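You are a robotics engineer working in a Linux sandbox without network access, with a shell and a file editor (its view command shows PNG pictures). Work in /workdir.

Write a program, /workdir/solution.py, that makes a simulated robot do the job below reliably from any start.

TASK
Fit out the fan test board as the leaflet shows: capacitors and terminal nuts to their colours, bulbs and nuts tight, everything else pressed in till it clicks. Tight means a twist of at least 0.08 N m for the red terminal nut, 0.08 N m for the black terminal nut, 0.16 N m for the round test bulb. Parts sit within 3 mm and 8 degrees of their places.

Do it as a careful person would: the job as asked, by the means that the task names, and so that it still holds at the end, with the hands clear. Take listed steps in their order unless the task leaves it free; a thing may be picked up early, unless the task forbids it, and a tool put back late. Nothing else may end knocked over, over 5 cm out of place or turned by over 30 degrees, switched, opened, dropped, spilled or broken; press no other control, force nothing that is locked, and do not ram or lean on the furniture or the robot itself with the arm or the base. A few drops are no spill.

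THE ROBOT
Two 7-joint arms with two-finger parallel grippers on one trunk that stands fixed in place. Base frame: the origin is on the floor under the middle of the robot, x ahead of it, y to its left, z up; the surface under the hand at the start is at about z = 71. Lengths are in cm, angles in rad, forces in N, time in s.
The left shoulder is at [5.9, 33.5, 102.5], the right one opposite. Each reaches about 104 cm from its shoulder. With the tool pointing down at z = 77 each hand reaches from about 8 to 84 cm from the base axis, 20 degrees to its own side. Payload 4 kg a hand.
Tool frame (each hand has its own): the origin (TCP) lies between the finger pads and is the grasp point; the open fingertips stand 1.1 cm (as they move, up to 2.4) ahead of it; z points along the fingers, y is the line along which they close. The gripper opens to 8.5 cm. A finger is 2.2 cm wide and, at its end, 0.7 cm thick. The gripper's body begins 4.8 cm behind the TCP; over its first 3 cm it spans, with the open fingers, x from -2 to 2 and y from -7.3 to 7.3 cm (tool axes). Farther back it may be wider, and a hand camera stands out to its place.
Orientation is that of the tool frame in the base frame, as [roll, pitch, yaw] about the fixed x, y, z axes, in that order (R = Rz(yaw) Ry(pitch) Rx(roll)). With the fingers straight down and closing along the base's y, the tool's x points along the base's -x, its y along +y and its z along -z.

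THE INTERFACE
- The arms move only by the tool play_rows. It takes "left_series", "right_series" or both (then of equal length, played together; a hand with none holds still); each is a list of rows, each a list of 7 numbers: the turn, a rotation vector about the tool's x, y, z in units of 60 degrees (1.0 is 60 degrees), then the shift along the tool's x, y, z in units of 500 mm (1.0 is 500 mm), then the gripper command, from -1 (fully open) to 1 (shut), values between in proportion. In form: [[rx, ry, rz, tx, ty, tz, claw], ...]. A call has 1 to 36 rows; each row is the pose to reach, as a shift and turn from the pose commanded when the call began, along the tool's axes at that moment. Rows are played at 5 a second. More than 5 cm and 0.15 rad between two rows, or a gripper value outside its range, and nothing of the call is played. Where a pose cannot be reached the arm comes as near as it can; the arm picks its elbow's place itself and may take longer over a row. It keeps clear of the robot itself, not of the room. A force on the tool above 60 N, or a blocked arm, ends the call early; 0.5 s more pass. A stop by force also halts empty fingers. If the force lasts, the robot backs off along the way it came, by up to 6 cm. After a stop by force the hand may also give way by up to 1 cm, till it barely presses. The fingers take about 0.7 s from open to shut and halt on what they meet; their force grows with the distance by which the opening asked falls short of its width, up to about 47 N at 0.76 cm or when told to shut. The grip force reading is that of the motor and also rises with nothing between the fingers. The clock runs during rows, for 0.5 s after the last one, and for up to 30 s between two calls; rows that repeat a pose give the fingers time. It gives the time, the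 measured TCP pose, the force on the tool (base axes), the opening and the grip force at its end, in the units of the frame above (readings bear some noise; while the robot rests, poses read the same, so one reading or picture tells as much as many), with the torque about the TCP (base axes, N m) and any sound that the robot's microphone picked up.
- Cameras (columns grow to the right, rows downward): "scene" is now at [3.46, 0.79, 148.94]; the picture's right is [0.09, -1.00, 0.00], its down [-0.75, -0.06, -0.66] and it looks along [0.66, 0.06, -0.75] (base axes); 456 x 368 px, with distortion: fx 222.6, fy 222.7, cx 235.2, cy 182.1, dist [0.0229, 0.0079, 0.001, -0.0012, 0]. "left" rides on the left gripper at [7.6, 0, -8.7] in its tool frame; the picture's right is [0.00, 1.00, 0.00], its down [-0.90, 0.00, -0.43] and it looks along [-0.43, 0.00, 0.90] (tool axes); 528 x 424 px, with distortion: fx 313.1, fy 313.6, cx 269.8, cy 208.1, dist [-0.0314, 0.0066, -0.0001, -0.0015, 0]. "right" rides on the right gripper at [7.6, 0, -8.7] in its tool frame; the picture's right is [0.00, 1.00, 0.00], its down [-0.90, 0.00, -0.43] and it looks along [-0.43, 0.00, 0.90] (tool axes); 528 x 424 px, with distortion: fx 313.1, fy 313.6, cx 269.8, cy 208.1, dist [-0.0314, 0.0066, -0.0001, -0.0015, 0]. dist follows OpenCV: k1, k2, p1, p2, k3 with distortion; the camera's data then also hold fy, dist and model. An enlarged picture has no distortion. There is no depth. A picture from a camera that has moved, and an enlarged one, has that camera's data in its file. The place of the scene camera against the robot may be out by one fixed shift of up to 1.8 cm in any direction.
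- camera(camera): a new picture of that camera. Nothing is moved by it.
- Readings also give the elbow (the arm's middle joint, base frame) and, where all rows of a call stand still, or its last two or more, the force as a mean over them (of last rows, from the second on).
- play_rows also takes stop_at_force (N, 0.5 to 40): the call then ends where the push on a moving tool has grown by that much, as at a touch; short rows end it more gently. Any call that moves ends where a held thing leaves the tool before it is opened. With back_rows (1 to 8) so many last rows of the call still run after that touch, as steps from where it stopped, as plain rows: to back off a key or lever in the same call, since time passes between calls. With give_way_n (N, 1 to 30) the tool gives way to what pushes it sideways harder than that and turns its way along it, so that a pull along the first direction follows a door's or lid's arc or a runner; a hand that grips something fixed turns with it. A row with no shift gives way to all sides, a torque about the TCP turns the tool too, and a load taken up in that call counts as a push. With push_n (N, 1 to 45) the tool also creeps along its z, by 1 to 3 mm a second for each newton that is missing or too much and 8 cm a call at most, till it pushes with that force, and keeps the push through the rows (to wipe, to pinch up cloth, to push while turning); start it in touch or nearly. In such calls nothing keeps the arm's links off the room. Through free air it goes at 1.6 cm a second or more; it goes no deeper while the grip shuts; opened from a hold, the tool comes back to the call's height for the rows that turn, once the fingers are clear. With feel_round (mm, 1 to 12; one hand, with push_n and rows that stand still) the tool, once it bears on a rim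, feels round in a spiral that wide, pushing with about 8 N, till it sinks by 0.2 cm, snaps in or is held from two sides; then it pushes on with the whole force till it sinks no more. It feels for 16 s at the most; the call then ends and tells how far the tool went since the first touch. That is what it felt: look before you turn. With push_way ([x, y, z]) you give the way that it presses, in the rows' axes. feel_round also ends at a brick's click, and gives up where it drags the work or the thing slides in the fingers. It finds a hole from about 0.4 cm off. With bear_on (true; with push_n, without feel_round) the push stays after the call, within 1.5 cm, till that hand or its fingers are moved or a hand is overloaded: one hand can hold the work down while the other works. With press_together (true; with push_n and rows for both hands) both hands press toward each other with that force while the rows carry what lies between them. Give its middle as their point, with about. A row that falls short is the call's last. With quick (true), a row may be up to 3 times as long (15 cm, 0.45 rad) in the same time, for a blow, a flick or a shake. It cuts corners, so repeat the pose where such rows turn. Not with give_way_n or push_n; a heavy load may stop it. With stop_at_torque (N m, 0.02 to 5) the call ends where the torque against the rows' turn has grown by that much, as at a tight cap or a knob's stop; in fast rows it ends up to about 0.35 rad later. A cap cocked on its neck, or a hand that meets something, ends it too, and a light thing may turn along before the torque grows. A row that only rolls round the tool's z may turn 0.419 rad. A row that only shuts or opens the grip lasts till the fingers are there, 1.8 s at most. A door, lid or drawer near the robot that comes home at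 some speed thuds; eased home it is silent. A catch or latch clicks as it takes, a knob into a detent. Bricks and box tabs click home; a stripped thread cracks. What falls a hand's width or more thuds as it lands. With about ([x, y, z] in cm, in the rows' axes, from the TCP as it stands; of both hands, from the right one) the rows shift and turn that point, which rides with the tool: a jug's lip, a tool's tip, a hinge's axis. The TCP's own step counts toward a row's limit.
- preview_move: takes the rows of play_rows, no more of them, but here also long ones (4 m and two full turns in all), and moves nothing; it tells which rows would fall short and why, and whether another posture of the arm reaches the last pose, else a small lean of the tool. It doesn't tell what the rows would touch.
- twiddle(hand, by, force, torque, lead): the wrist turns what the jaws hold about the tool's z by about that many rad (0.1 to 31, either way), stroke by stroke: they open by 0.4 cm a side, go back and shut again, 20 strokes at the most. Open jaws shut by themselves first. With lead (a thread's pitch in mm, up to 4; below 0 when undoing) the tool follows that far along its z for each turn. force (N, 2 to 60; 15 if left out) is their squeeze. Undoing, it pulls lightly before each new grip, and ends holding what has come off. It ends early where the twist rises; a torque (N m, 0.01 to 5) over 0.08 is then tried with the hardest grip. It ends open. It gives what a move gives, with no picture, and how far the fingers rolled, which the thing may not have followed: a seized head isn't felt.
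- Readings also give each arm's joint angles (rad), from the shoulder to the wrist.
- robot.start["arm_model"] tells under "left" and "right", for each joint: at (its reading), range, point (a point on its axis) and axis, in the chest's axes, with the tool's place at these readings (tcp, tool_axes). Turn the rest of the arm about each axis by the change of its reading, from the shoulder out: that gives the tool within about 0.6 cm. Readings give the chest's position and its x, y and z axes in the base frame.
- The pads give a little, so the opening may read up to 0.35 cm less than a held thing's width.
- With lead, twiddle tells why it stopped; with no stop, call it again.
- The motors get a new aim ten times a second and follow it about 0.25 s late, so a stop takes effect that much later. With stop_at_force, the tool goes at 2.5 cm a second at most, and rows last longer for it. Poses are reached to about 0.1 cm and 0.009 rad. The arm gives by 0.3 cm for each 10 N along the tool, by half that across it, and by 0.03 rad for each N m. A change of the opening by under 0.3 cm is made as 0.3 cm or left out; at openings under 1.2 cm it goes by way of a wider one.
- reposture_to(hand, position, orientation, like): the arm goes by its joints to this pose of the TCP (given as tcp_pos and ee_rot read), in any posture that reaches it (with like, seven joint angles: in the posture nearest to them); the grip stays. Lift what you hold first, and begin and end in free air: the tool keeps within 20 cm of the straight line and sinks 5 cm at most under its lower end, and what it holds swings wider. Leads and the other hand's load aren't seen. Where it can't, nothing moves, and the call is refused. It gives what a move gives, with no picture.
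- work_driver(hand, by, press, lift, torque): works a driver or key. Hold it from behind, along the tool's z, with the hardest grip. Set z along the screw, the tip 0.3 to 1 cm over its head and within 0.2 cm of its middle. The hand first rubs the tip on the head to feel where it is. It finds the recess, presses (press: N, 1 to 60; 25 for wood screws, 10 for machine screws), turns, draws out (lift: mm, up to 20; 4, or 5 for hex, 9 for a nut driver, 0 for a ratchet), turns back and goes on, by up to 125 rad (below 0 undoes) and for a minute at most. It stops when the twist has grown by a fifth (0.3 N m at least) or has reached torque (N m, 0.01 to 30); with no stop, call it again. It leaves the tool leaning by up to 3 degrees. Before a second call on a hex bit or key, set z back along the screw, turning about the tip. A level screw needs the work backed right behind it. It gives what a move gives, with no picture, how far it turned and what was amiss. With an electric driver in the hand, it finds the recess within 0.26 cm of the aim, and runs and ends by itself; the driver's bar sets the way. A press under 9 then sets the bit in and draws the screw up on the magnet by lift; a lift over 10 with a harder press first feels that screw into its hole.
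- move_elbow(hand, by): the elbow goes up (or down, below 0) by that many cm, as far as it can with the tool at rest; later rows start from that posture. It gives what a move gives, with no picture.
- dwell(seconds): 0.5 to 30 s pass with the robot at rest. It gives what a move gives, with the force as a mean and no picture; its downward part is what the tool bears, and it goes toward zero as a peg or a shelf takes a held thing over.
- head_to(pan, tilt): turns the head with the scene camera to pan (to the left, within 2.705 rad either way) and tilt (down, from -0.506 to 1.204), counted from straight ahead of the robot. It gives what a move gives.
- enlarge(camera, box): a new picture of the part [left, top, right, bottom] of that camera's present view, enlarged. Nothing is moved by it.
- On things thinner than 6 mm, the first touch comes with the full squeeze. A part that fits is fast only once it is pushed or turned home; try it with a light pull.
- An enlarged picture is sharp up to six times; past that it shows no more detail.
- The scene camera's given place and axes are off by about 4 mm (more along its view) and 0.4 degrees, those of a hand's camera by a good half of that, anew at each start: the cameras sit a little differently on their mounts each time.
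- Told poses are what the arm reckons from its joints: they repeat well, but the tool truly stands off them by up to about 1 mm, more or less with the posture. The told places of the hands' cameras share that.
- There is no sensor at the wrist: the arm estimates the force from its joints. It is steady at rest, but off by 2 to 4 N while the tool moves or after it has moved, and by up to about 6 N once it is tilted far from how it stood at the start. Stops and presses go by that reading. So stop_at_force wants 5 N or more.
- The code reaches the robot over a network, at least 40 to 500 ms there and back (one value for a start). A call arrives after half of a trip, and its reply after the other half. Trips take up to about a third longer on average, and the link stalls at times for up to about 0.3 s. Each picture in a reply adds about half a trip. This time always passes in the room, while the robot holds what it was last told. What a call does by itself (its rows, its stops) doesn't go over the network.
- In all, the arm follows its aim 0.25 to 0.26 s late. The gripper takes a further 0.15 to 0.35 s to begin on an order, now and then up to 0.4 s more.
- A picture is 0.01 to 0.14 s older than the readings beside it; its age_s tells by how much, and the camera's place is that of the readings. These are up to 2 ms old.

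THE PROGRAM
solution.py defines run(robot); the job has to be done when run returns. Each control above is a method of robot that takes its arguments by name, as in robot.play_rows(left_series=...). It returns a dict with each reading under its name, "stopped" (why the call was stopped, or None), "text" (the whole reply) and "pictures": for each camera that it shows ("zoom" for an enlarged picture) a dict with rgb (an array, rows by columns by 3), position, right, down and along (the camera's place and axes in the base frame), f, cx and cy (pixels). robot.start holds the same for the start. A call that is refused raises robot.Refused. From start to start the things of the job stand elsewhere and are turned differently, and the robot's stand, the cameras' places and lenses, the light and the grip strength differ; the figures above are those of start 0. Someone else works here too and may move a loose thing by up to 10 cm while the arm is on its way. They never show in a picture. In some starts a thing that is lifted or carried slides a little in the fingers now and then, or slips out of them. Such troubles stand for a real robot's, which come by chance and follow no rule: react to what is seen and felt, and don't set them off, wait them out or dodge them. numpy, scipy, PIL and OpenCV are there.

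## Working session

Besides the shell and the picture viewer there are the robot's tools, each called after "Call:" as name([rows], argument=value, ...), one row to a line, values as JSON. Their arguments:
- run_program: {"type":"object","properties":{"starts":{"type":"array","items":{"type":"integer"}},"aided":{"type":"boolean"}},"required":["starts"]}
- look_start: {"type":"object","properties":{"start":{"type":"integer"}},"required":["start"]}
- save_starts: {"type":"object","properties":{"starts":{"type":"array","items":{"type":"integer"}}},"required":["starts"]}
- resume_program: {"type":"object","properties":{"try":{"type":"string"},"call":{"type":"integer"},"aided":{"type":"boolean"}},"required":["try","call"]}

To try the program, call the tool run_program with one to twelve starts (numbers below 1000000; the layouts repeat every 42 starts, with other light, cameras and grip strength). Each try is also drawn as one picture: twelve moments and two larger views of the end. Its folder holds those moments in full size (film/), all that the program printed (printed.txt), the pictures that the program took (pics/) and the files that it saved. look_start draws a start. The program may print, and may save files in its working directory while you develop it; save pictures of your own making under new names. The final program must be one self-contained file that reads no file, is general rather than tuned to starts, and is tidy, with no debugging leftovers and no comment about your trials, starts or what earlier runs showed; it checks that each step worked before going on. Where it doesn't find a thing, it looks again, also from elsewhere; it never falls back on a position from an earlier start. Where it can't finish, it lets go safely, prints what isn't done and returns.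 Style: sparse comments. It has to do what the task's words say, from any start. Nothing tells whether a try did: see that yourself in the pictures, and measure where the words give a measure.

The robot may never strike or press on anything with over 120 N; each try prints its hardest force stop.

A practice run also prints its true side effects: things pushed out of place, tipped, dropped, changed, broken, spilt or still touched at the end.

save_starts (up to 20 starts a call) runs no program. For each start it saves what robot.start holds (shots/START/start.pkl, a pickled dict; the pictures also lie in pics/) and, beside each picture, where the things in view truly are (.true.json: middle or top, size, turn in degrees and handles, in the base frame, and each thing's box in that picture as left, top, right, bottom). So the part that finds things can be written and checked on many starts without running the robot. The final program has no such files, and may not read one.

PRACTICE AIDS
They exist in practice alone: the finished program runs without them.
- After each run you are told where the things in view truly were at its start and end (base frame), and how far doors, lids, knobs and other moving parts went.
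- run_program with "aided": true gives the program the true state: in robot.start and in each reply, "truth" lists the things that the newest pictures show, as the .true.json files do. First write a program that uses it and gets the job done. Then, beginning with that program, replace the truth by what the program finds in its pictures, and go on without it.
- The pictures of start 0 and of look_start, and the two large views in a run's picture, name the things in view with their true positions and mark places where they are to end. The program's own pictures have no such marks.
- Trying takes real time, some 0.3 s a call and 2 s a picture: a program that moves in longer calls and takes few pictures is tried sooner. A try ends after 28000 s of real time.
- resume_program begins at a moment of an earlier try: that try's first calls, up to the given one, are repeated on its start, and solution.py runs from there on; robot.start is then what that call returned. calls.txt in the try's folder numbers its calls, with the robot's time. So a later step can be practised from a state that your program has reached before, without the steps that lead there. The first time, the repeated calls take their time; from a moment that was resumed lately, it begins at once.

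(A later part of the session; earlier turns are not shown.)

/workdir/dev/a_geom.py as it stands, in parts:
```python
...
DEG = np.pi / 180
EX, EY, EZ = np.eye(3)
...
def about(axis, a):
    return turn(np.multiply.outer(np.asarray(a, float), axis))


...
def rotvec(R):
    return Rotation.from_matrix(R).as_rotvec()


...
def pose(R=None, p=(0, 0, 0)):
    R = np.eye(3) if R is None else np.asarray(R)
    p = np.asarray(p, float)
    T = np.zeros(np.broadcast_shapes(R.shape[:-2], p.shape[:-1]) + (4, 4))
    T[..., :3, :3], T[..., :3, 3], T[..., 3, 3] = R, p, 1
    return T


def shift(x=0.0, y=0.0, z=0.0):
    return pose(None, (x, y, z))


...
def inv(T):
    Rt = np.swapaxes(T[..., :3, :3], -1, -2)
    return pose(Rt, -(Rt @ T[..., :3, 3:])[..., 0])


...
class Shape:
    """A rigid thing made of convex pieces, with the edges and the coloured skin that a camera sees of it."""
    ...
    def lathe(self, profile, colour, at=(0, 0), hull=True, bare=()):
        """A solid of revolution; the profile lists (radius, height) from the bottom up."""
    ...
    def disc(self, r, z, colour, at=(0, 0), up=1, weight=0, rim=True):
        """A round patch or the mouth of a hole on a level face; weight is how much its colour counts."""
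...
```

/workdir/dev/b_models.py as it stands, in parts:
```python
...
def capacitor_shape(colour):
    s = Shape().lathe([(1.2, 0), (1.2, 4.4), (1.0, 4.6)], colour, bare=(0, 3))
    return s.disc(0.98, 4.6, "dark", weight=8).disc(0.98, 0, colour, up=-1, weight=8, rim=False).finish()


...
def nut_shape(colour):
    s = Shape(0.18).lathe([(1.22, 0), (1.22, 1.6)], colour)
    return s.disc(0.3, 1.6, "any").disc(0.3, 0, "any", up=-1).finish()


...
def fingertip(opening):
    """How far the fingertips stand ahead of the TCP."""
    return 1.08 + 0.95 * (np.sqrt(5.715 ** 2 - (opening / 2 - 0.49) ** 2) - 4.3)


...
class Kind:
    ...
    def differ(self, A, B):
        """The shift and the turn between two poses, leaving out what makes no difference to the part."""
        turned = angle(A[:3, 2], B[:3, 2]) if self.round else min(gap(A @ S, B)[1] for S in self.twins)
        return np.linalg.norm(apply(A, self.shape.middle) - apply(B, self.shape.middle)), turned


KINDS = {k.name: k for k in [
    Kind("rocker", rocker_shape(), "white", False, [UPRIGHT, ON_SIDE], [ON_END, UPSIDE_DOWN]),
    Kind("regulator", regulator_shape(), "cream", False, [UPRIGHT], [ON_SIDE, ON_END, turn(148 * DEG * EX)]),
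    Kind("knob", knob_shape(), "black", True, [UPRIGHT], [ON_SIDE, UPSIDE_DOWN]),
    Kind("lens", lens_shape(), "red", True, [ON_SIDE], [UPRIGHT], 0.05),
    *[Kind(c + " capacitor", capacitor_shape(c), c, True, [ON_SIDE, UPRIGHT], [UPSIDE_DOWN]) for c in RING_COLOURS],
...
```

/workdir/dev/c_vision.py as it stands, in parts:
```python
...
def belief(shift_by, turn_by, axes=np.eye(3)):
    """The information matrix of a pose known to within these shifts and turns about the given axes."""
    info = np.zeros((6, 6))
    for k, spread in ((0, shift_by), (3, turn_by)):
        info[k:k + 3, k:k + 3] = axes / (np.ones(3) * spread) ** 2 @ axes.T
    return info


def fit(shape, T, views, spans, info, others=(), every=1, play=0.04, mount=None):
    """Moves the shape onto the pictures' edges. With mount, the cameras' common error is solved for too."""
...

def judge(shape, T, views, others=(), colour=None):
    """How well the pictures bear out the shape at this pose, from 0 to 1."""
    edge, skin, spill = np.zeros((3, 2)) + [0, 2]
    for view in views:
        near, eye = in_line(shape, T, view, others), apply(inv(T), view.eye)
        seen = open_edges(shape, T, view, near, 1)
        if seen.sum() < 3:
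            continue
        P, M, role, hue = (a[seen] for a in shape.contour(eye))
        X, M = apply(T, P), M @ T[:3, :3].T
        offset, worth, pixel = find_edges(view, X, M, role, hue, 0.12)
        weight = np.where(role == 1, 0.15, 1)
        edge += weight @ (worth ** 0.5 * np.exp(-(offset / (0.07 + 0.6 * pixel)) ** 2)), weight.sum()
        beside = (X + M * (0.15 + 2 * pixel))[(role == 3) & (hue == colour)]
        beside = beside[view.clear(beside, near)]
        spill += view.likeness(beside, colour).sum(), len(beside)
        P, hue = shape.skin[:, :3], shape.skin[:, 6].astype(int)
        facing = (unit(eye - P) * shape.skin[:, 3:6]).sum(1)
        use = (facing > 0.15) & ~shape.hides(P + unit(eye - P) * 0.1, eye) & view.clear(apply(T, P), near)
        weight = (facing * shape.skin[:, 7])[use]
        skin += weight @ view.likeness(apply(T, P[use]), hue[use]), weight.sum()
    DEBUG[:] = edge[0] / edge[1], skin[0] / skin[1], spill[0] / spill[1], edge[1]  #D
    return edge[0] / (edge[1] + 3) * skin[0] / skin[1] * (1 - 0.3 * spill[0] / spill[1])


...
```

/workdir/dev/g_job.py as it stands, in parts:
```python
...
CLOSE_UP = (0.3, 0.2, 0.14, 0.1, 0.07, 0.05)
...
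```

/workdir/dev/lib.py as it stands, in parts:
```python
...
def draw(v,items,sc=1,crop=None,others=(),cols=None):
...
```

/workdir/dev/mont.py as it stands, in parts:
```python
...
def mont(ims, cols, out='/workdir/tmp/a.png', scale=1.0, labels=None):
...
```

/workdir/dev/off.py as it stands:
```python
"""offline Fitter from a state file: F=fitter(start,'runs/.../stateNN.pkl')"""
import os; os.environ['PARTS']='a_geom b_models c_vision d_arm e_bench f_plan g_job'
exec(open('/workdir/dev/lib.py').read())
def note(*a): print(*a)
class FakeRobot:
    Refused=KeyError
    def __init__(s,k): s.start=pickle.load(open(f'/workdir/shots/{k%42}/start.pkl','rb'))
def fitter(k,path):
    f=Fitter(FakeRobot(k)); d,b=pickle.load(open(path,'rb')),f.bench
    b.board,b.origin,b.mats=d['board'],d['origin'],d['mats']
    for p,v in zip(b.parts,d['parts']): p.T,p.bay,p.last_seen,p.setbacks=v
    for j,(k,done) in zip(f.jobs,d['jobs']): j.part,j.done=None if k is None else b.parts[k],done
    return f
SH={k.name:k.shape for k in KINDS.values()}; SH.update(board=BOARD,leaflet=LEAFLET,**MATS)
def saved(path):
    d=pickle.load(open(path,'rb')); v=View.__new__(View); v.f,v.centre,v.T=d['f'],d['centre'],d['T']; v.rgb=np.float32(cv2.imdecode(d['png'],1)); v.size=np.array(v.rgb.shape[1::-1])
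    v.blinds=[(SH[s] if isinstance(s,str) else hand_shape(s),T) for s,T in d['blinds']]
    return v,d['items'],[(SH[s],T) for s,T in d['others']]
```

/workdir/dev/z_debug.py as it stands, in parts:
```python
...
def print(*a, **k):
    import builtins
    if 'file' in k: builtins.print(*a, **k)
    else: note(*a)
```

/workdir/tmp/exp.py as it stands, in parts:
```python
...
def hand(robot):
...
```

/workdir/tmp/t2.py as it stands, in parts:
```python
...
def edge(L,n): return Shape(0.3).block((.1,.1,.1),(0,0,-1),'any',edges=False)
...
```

View /workdir/tmp/a.png

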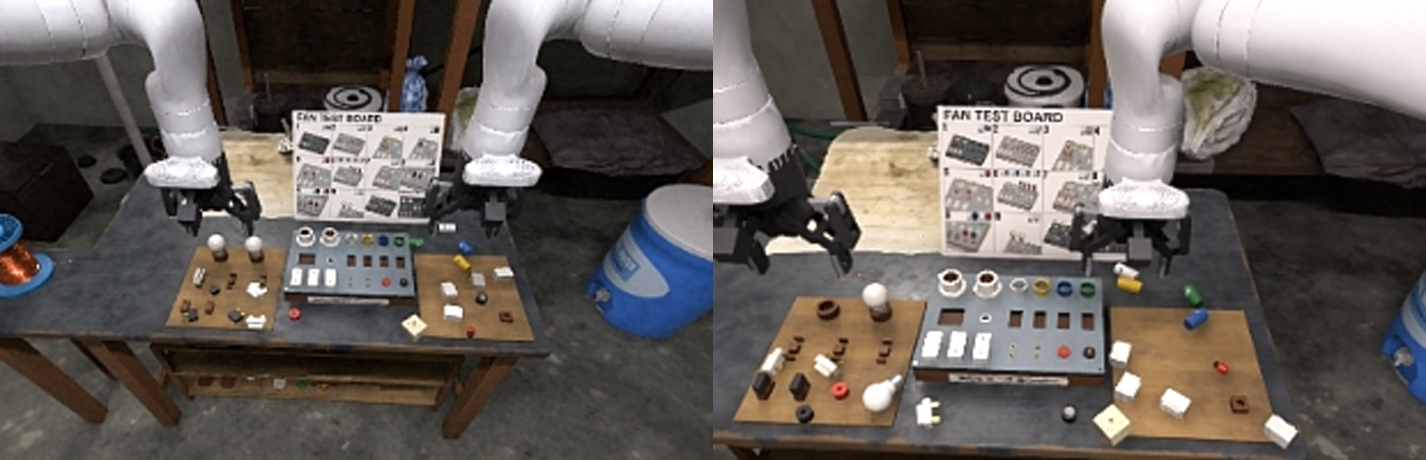

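```bash
cd /workdir && python3 - <<'EOF'
p='dev/b_models.py'; s=open(p).read()
s=s.replace('''    s = Shape().lathe([(1.2, 0), (1.2, 4.4), (1.0, 4.6)], colour, bare=(0, 3))
''','''    s = Shape().lathe([(1.18, 0), (1.2, 2.3), (1.18, 4.6)], colour, bare=(0, 3))
''')
open(p,'w').write(s)
EOF
cat > tmp/t15.py <<'EOF'
exec(open('/workdir/dev/off.py').read())
import glob
ims=[];lab=[]
fs=[f for f in sorted(glob.glob('runs/015_start*/dbg/*_hand.pkl')) if 'start0/' not in f]
seen={}
for f in fs:
    v,items,others=saved(f); name,T=items[0]; key=(name,f.split('/')[1],round(float(v.blinds[0][1][0,3]/3)))
    if seen.get(name,0)>=2 or key in seen: continue
    seen[key]=1; seen[name]=seen.get(name,0)+1; k=KINDS[name]
    U=fit(k.shape,T,[v],CLOSE_UP[1:],belief(.3,.1),others,play=.005)
    ims.append(draw(v,[(k.shape,U)],.55,others=others)); lab.append(f"{f.split('/')[1][9:]} {f.split('/')[-1][:6]} {judge(k.shape,U,[v],others,k.colour):.2f}")
print(len(fs),len(ims)); mont(ims[:25],5,labels=lab)
EOF
python3 tmp/t15.py
```

```text
69 24
```

View /workdir/tmp/a.png

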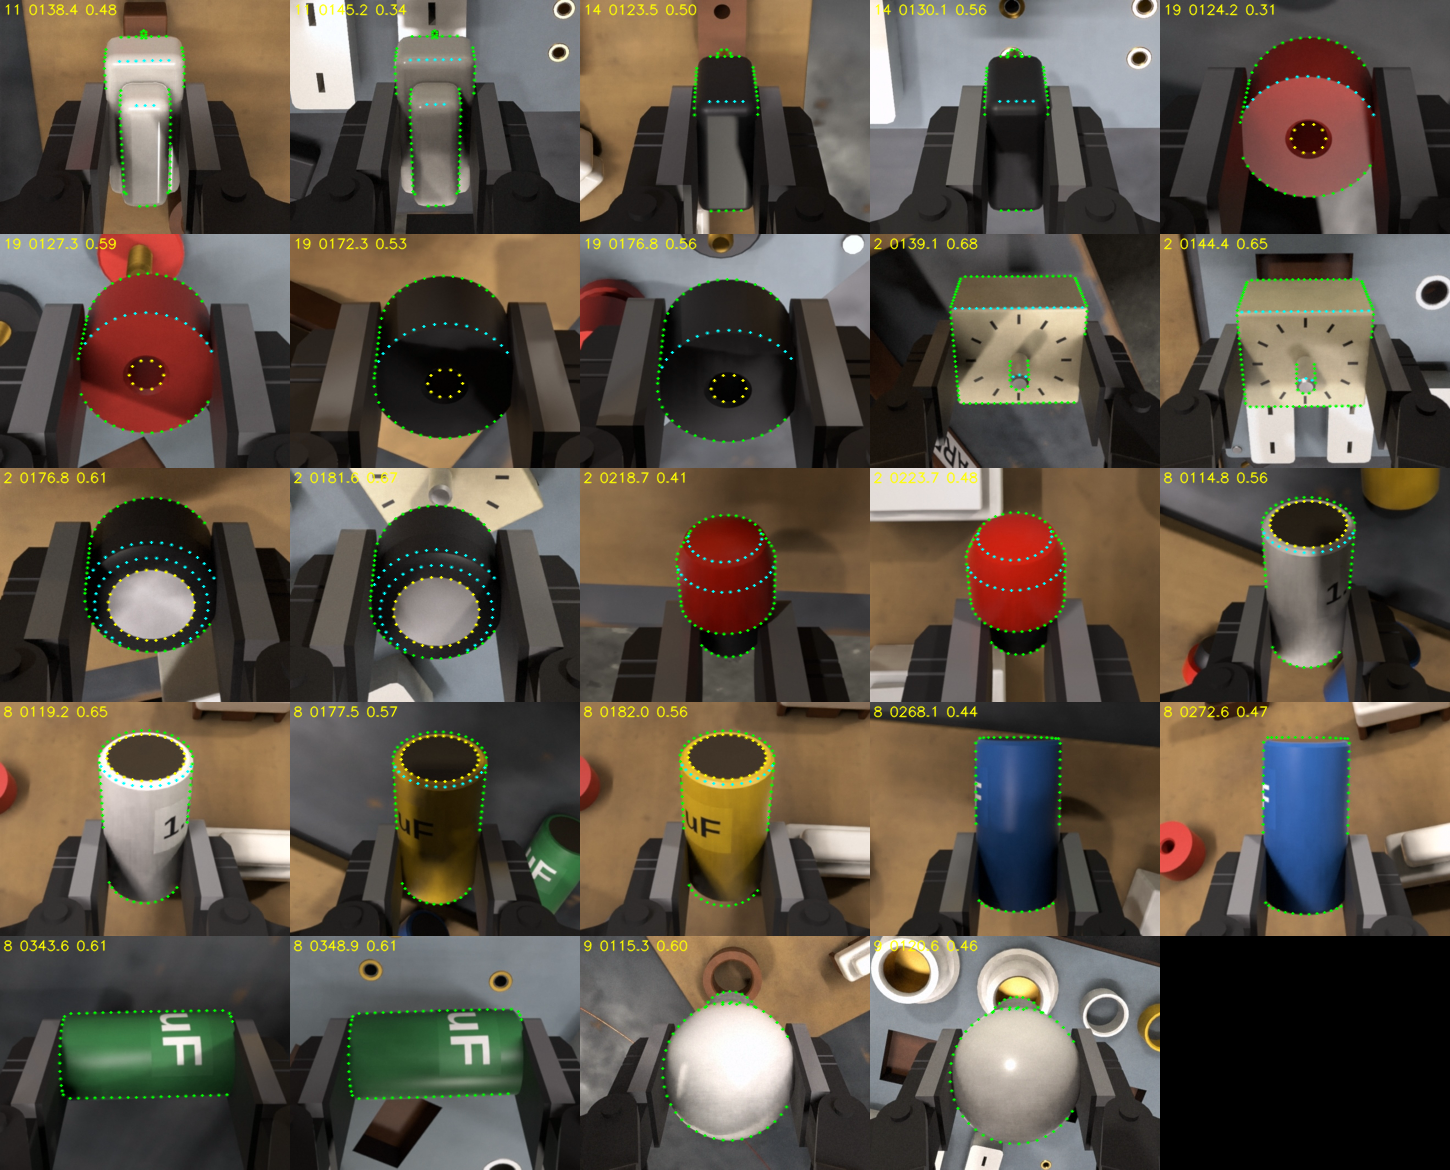

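```bash
cd /workdir && python3 - <<'EOF'
p='dev/b_models.py'; s=open(p).read()
s=s.replace("[(1.18, 0), (1.2, 2.3), (1.18, 4.6)]","[(1.2, 0), (1.2, 4.4), (1.0, 4.6)]")
s=s.replace('s.disc(0.3, 1.6, "any").disc(0.3, 0, "any", up=-1)','s.disc(0.39, 1.6, "any").disc(0.39, 0, "any", up=-1)')
open(p,'w').write(s)
p='dev/c_vision.py'; s=open(p).read()
s=s.replace('def judge(shape, T, views, others=(), colour=None):\n    """How well the pictures bear out the shape at this pose, from 0 to 1."""',
 'def evidence(shape, T, views, others=(), colour=None, crease=0.15):\n    """How well the pictures bear out the shape at this pose, from 0 to 1, and how much edge it explains."""')
s=s.replace("weight = np.where(role == 1, 0.15, 1)\n        edge +=","weight = np.where(role == 1, crease, 1)\n        edge +=")
s=s.replace('''    return edge[0] / (edge[1] + 3) * skin[0] / skin[1] * (1 - 0.3 * spill[0] / spill[1])
''','''    return edge[0] / (edge[1] + 3) * skin[0] / skin[1] * (1 - 0.3 * spill[0] / spill[1]), edge[0]


def judge(shape, T, views, others=(), colour=None):
    return evidence(shape, T, views, others, colour)[0]
''')
open(p,'w').write(s)
EOF
cat > tmp/held.py <<'EOF'
PW,CR,MARG=float(os.environ.get('PW',.5)),float(os.environ.get('CR',.5)),float(os.environ.get('MARG',1.2))
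def fit_held(kind, believed, tool, width, view, others):
    shape, axes = kind.shape, tool[:3, :3]
    across = 0.15 if kind.name == "bulb" else 0.015
    def merit(T):
        score, amount = evidence(shape, T, [view], others, kind.colour, CR)
        return score * amount ** PW
    stayed = fit(shape, believed, [view], CLOSE_UP[1:], belief((0.1, 0.06, 0.15), (across, max(across, 0.025), across), axes), others, play=0.005)
    loose = belief((0.4, 0.06, 0.4), (across, 0.25, across), axes)
    pivot = tool @ shift(z=fingertip(width) - 0.6)
    tries = [pivot @ pose(about(EY, a * DEG), (x, 0, z)) @ inv(pivot) @ believed
             for a in (0, -15, 15, -32, 32, -55, 55) for x, z in ((0, 0), (0, 0.6), (0.6, 0), (-0.6, 0), (0, -0.6))]
    tries = sorted((fit(shape, T, [view], (0.45, 0.3, 0.2), loose, others, 2, 0.005) for T in tries), key=merit)
    tries = [fit(shape, T, [view], CLOSE_UP[1:], loose, others, play=0.005) for T in tries[-5:]]
    slid = max(tries, key=lambda T: merit(T) / (1 + 0.2 * kind.differ(T, believed)[1]))
    return (slid if merit(slid) / (1 + 0.2 * kind.differ(slid, believed)[1]) > MARG * merit(stayed) else stayed), merit(slid)/merit(stayed)
EOF
cat > tmp/t16.py <<'EOF'
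exec(open('/workdir/dev/off.py').read()); exec(open('tmp/held.py').read())
import glob
fs=[f for f in sorted(glob.glob('runs/015_start*/dbg/*_hand.pkl')) if ('start0/' not in f or any(t in f for t in ('0116.4','0123.1','0125.5','0149.3','0153.9'))) and not ('start8' in f and 219<float(f.split('/')[-1][:6])<240)]
rng=np.random.default_rng(0); out={}; t=time.time(); n=0
for f in fs[::2]:
    v,items,others=saved(f); name,T=items[0]; k=KINDS[name]; sh,tool=v.blinds[0]; w=-2*sh.corners[0][:,1].max()
    T=fit(k.shape,T,[v],CLOSE_UP[1:],belief(.1,.02),others,play=.005); pv=tool@shift(z=fingertip(w)-.6); r=[]
    for a,x,z in ((0,0,0),(0,0,rng.choice([-.5,.5])),(rng.choice([-10,10]),0,0),(rng.choice([-28,28]),.2,.2)):
        B=pv@pose(about(EY,a*DEG),(x,0,z))@inv(pv)@T; U,ratio=fit_held(k,B,tool,w,v,others); n+=1
        r.append(f"{np.linalg.norm((U-T)[:3,3]):.2f}/{k.differ(U,T)[1]/DEG:2.0f} x{ratio:.2f}")
    print(f.split('/')[1][9:],f.split('/')[-1][:6],name[:9].ljust(9),' | '.join(r))
print((time.time()-t)/n)
EOF
python3 tmp/t16.py
```

```text
0 0116.4 rocker    0.01/ 0 x1.00 | 0.04/ 0 x10.40 | 0.02/ 0 x2.11 | 0.03/ 0 x10.21
0 0125.5 rocker    0.00/ 0 x1.00 | 0.02/ 0 x5.85 | 0.02/ 0 x3.16 | 0.02/ 0 x9.72
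0 0153.9 rocker    0.00/ 0 x1.00 | 0.00/ 0 x5.17 | 0.00/ 0 x1.31 | 0.00/ 0 x3.41
11 0145.2 fuse      0.00/ 0 x1.02 | 0.05/ 1 x1.48 | 0.04/ 1 x1.32 | 0.13/ 3 x1.88
11 0155.2 fuse      0.00/ 0 x1.02 | 0.00/ 0 x1.72 | 0.21/ 4 x1.27 | 0.05/ 1 x2.38
11 0193.7 fuse      0.00/ 0 x1.10 | 0.07/ 2 x1.64 | 0.21/10 x1.21 | 0.07/ 2 x1.91
11 0226.5 fuse      0.01/ 0 x1.03 | 0.09/ 1 x3.07 | 0.05/ 1 x2.09 | 0.07/ 1 x2.97
11 0262.6 fuse      0.00/ 0 x1.02 | 0.03/ 1 x2.16 | 0.21/10 x1.11 | 0.01/ 0 x2.51
11 0272.9 fuse      0.00/ 0 x1.01 | 0.07/ 2 x2.08 | 0.21/10 x1.19 | 0.03/ 1 x1.34
14 0123.5 link      0.00/ 0 x1.02 | 0.02/ 0 x2.80 | 0.06/ 0 x1.48 | 0.05/ 0 x3.46
14 0132.4 link      0.01/ 0 x1.09 | 0.09/ 3 x1.63 | 0.19/10 x1.07 | 0.37/12 x3.81
14 0171.1 link      0.01/ 0 x1.01 | 0.07/ 0 x2.50 | 0.31/10 x1.23 | 0.02/ 0 x3.34
14 0210.5 link      0.01/ 0 x1.09 | 0.11/ 6 x1.91 | 0.21/10 x1.07 | 0.22/ 5 x2.17
14 0218.0 link      0.01/ 0 x1.12 | 0.00/ 0 x2.20 | 0.19/10 x0.99 | 0.01/ 0 x2.28
19 0124.2 red nut   0.02/ 0 x1.01 | 0.04/ 0 x1.26 | 0.02/ 0 x1.96 | 0.04/ 0 x3.48
19 0129.2 red nut   0.00/ 0 x1.01 | 0.00/ 0 x6.73 | 0.00/ 0 x1.62 | 0.00/ 0 x3.66
19 0172.3 black nut 0.02/ 0 x1.11 | 0.17/ 3 x6.44 | 0.17/ 3 x1.25 | 0.17/ 3 x4.49
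19 0178.9 black nut 0.01/ 0 x1.00 | 0.05/ 1 x7.57 | 0.05/ 1 x1.41 | 0.06/ 1 x3.13
2 0139.1 regulator 0.00/ 0 x1.00 | 0.10/ 0 x1.08 | 0.00/ 0 x1.55 | 0.00/ 0 x4.98
2 0147.4 regulator 0.00/ 0 x1.01 | 0.00/ 0 x1.32 | 0.00/ 0 x1.57 | 0.00/ 0 x7.45
2 0181.6 knob      0.00/ 0 x1.00 | 0.01/ 0 x4.50 | 0.01/ 0 x1.52 | 0.01/ 0 x3.25
2 0218.7 lens      0.00/ 0 x1.04 | 0.07/ 1 x1.36 | 0.19/10 x1.19 | 0.06/ 1 x21.89
2 0249.0 lens      0.01/ 0 x0.99 | 0.02/ 0 x3.30 | 0.04/ 1 x1.62 | 0.03/ 0 x5.70
2 0256.5 lens      0.00/ 0 x1.03 | 0.00/ 0 x3.43 | 0.01/ 0 x2.02 | 0.01/ 0 x3.07
8 0119.2 white cap 0.00/ 0 x1.02 | 0.02/ 0 x1.31 | 0.02/ 0 x2.16 | 0.03/ 0 x22.45
8 0146.7 white cap 0.01/ 0 x1.00 | 0.27/ 1 x1.16 | 0.01/ 0 x1.54 | 0.02/ 0 x2.73
8 0177.5 yellow ca 0.00/ 0 x1.03 | 0.01/ 0 x1.25 | 0.01/ 0 x1.99 | 0.01/ 0 x14.74
8 0199.8 yellow ca 0.00/ 0 x1.02 | 0.02/ 0 x1.21 | 0.01/ 0 x2.24 | 0.02/ 0 x19.34
8 0272.6 blue capa 0.03/ 0 x1.01 | 0.06/ 0 x2.90 | 0.05/ 1 x2.12 | 0.08/ 1 x3.58
8 0299.2 blue capa 0.01/ 0 x1.00 | 0.02/ 0 x2.23 | 0.02/ 0 x1.80 | 0.02/ 0 x12.59
8 0309.1 blue capa 0.00/ 0 x1.03 | 0.01/ 0 x3.19 | 0.00/ 0 x2.15 | 0.00/ 0 x5.85
8 0343.6 green cap 0.01/ 0 x1.07 | 0.02/ 0 x4.19 | 0.04/ 0 x1.17 | 0.09/ 1 x8.81
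9 0115.3 bulb      0.01/ 0 x1.00 | 0.01/ 0 x3.07 | 0.42/ 5 x1.24 | 0.01/ 0 x9.44
9 0122.5 bulb      0.00/ 0 x1.02 | 0.03/ 0 x2.57 | 0.02/ 0 x1.36 | 0.02/ 0 x2.13
9 0156.7 bulb      0.00/ 0 x1.01 | 0.01/ 0 x3.62 | 0.02/ 0 x1.28 | 0.01/ 0 x1.79
0.30660190582275393
```

```bash
cd /workdir && cat > tmp/t17.py <<'EOF'
exec(open('/workdir/dev/off.py').read()); exec(open('tmp/held.py').read())
import glob
ims=[];lab=[]
for d,a,bs in (('0','0164.2',['0182.9','0189.1']),('8','0207.5',['0220.5','0230.9'])):
    _,items,_=saved(glob.glob(f'runs/015_start{d}/dbg/{a}*.pkl')[0]); name,T=items[0]; k=KINDS[name]; G=None
    for b in bs:
        v,items,others=saved(glob.glob(f'runs/015_start{d}/dbg/{b}*hand.pkl')[0]); sh,tool=v.blinds[0]; w=-2*sh.corners[0][:,1].max()
        B=T if G is None else tool@G
        U,ratio=fit_held(k,B,tool,w,v,others); G=inv(tool)@U
        ims.append(draw(v,[(k.shape,U)],.68,others=others)); lab.append(f'{b} {ratio:.2f} {judge(k.shape,U,[v],others,k.colour):.2f} '+str((rotvec(U[:3,:3]@B[:3,:3].T)@tool[:3,:3]/DEG).round()))
mont(ims,4,labels=lab)
EOF
python3 tmp/t17.py
```

```text
(no output)
```

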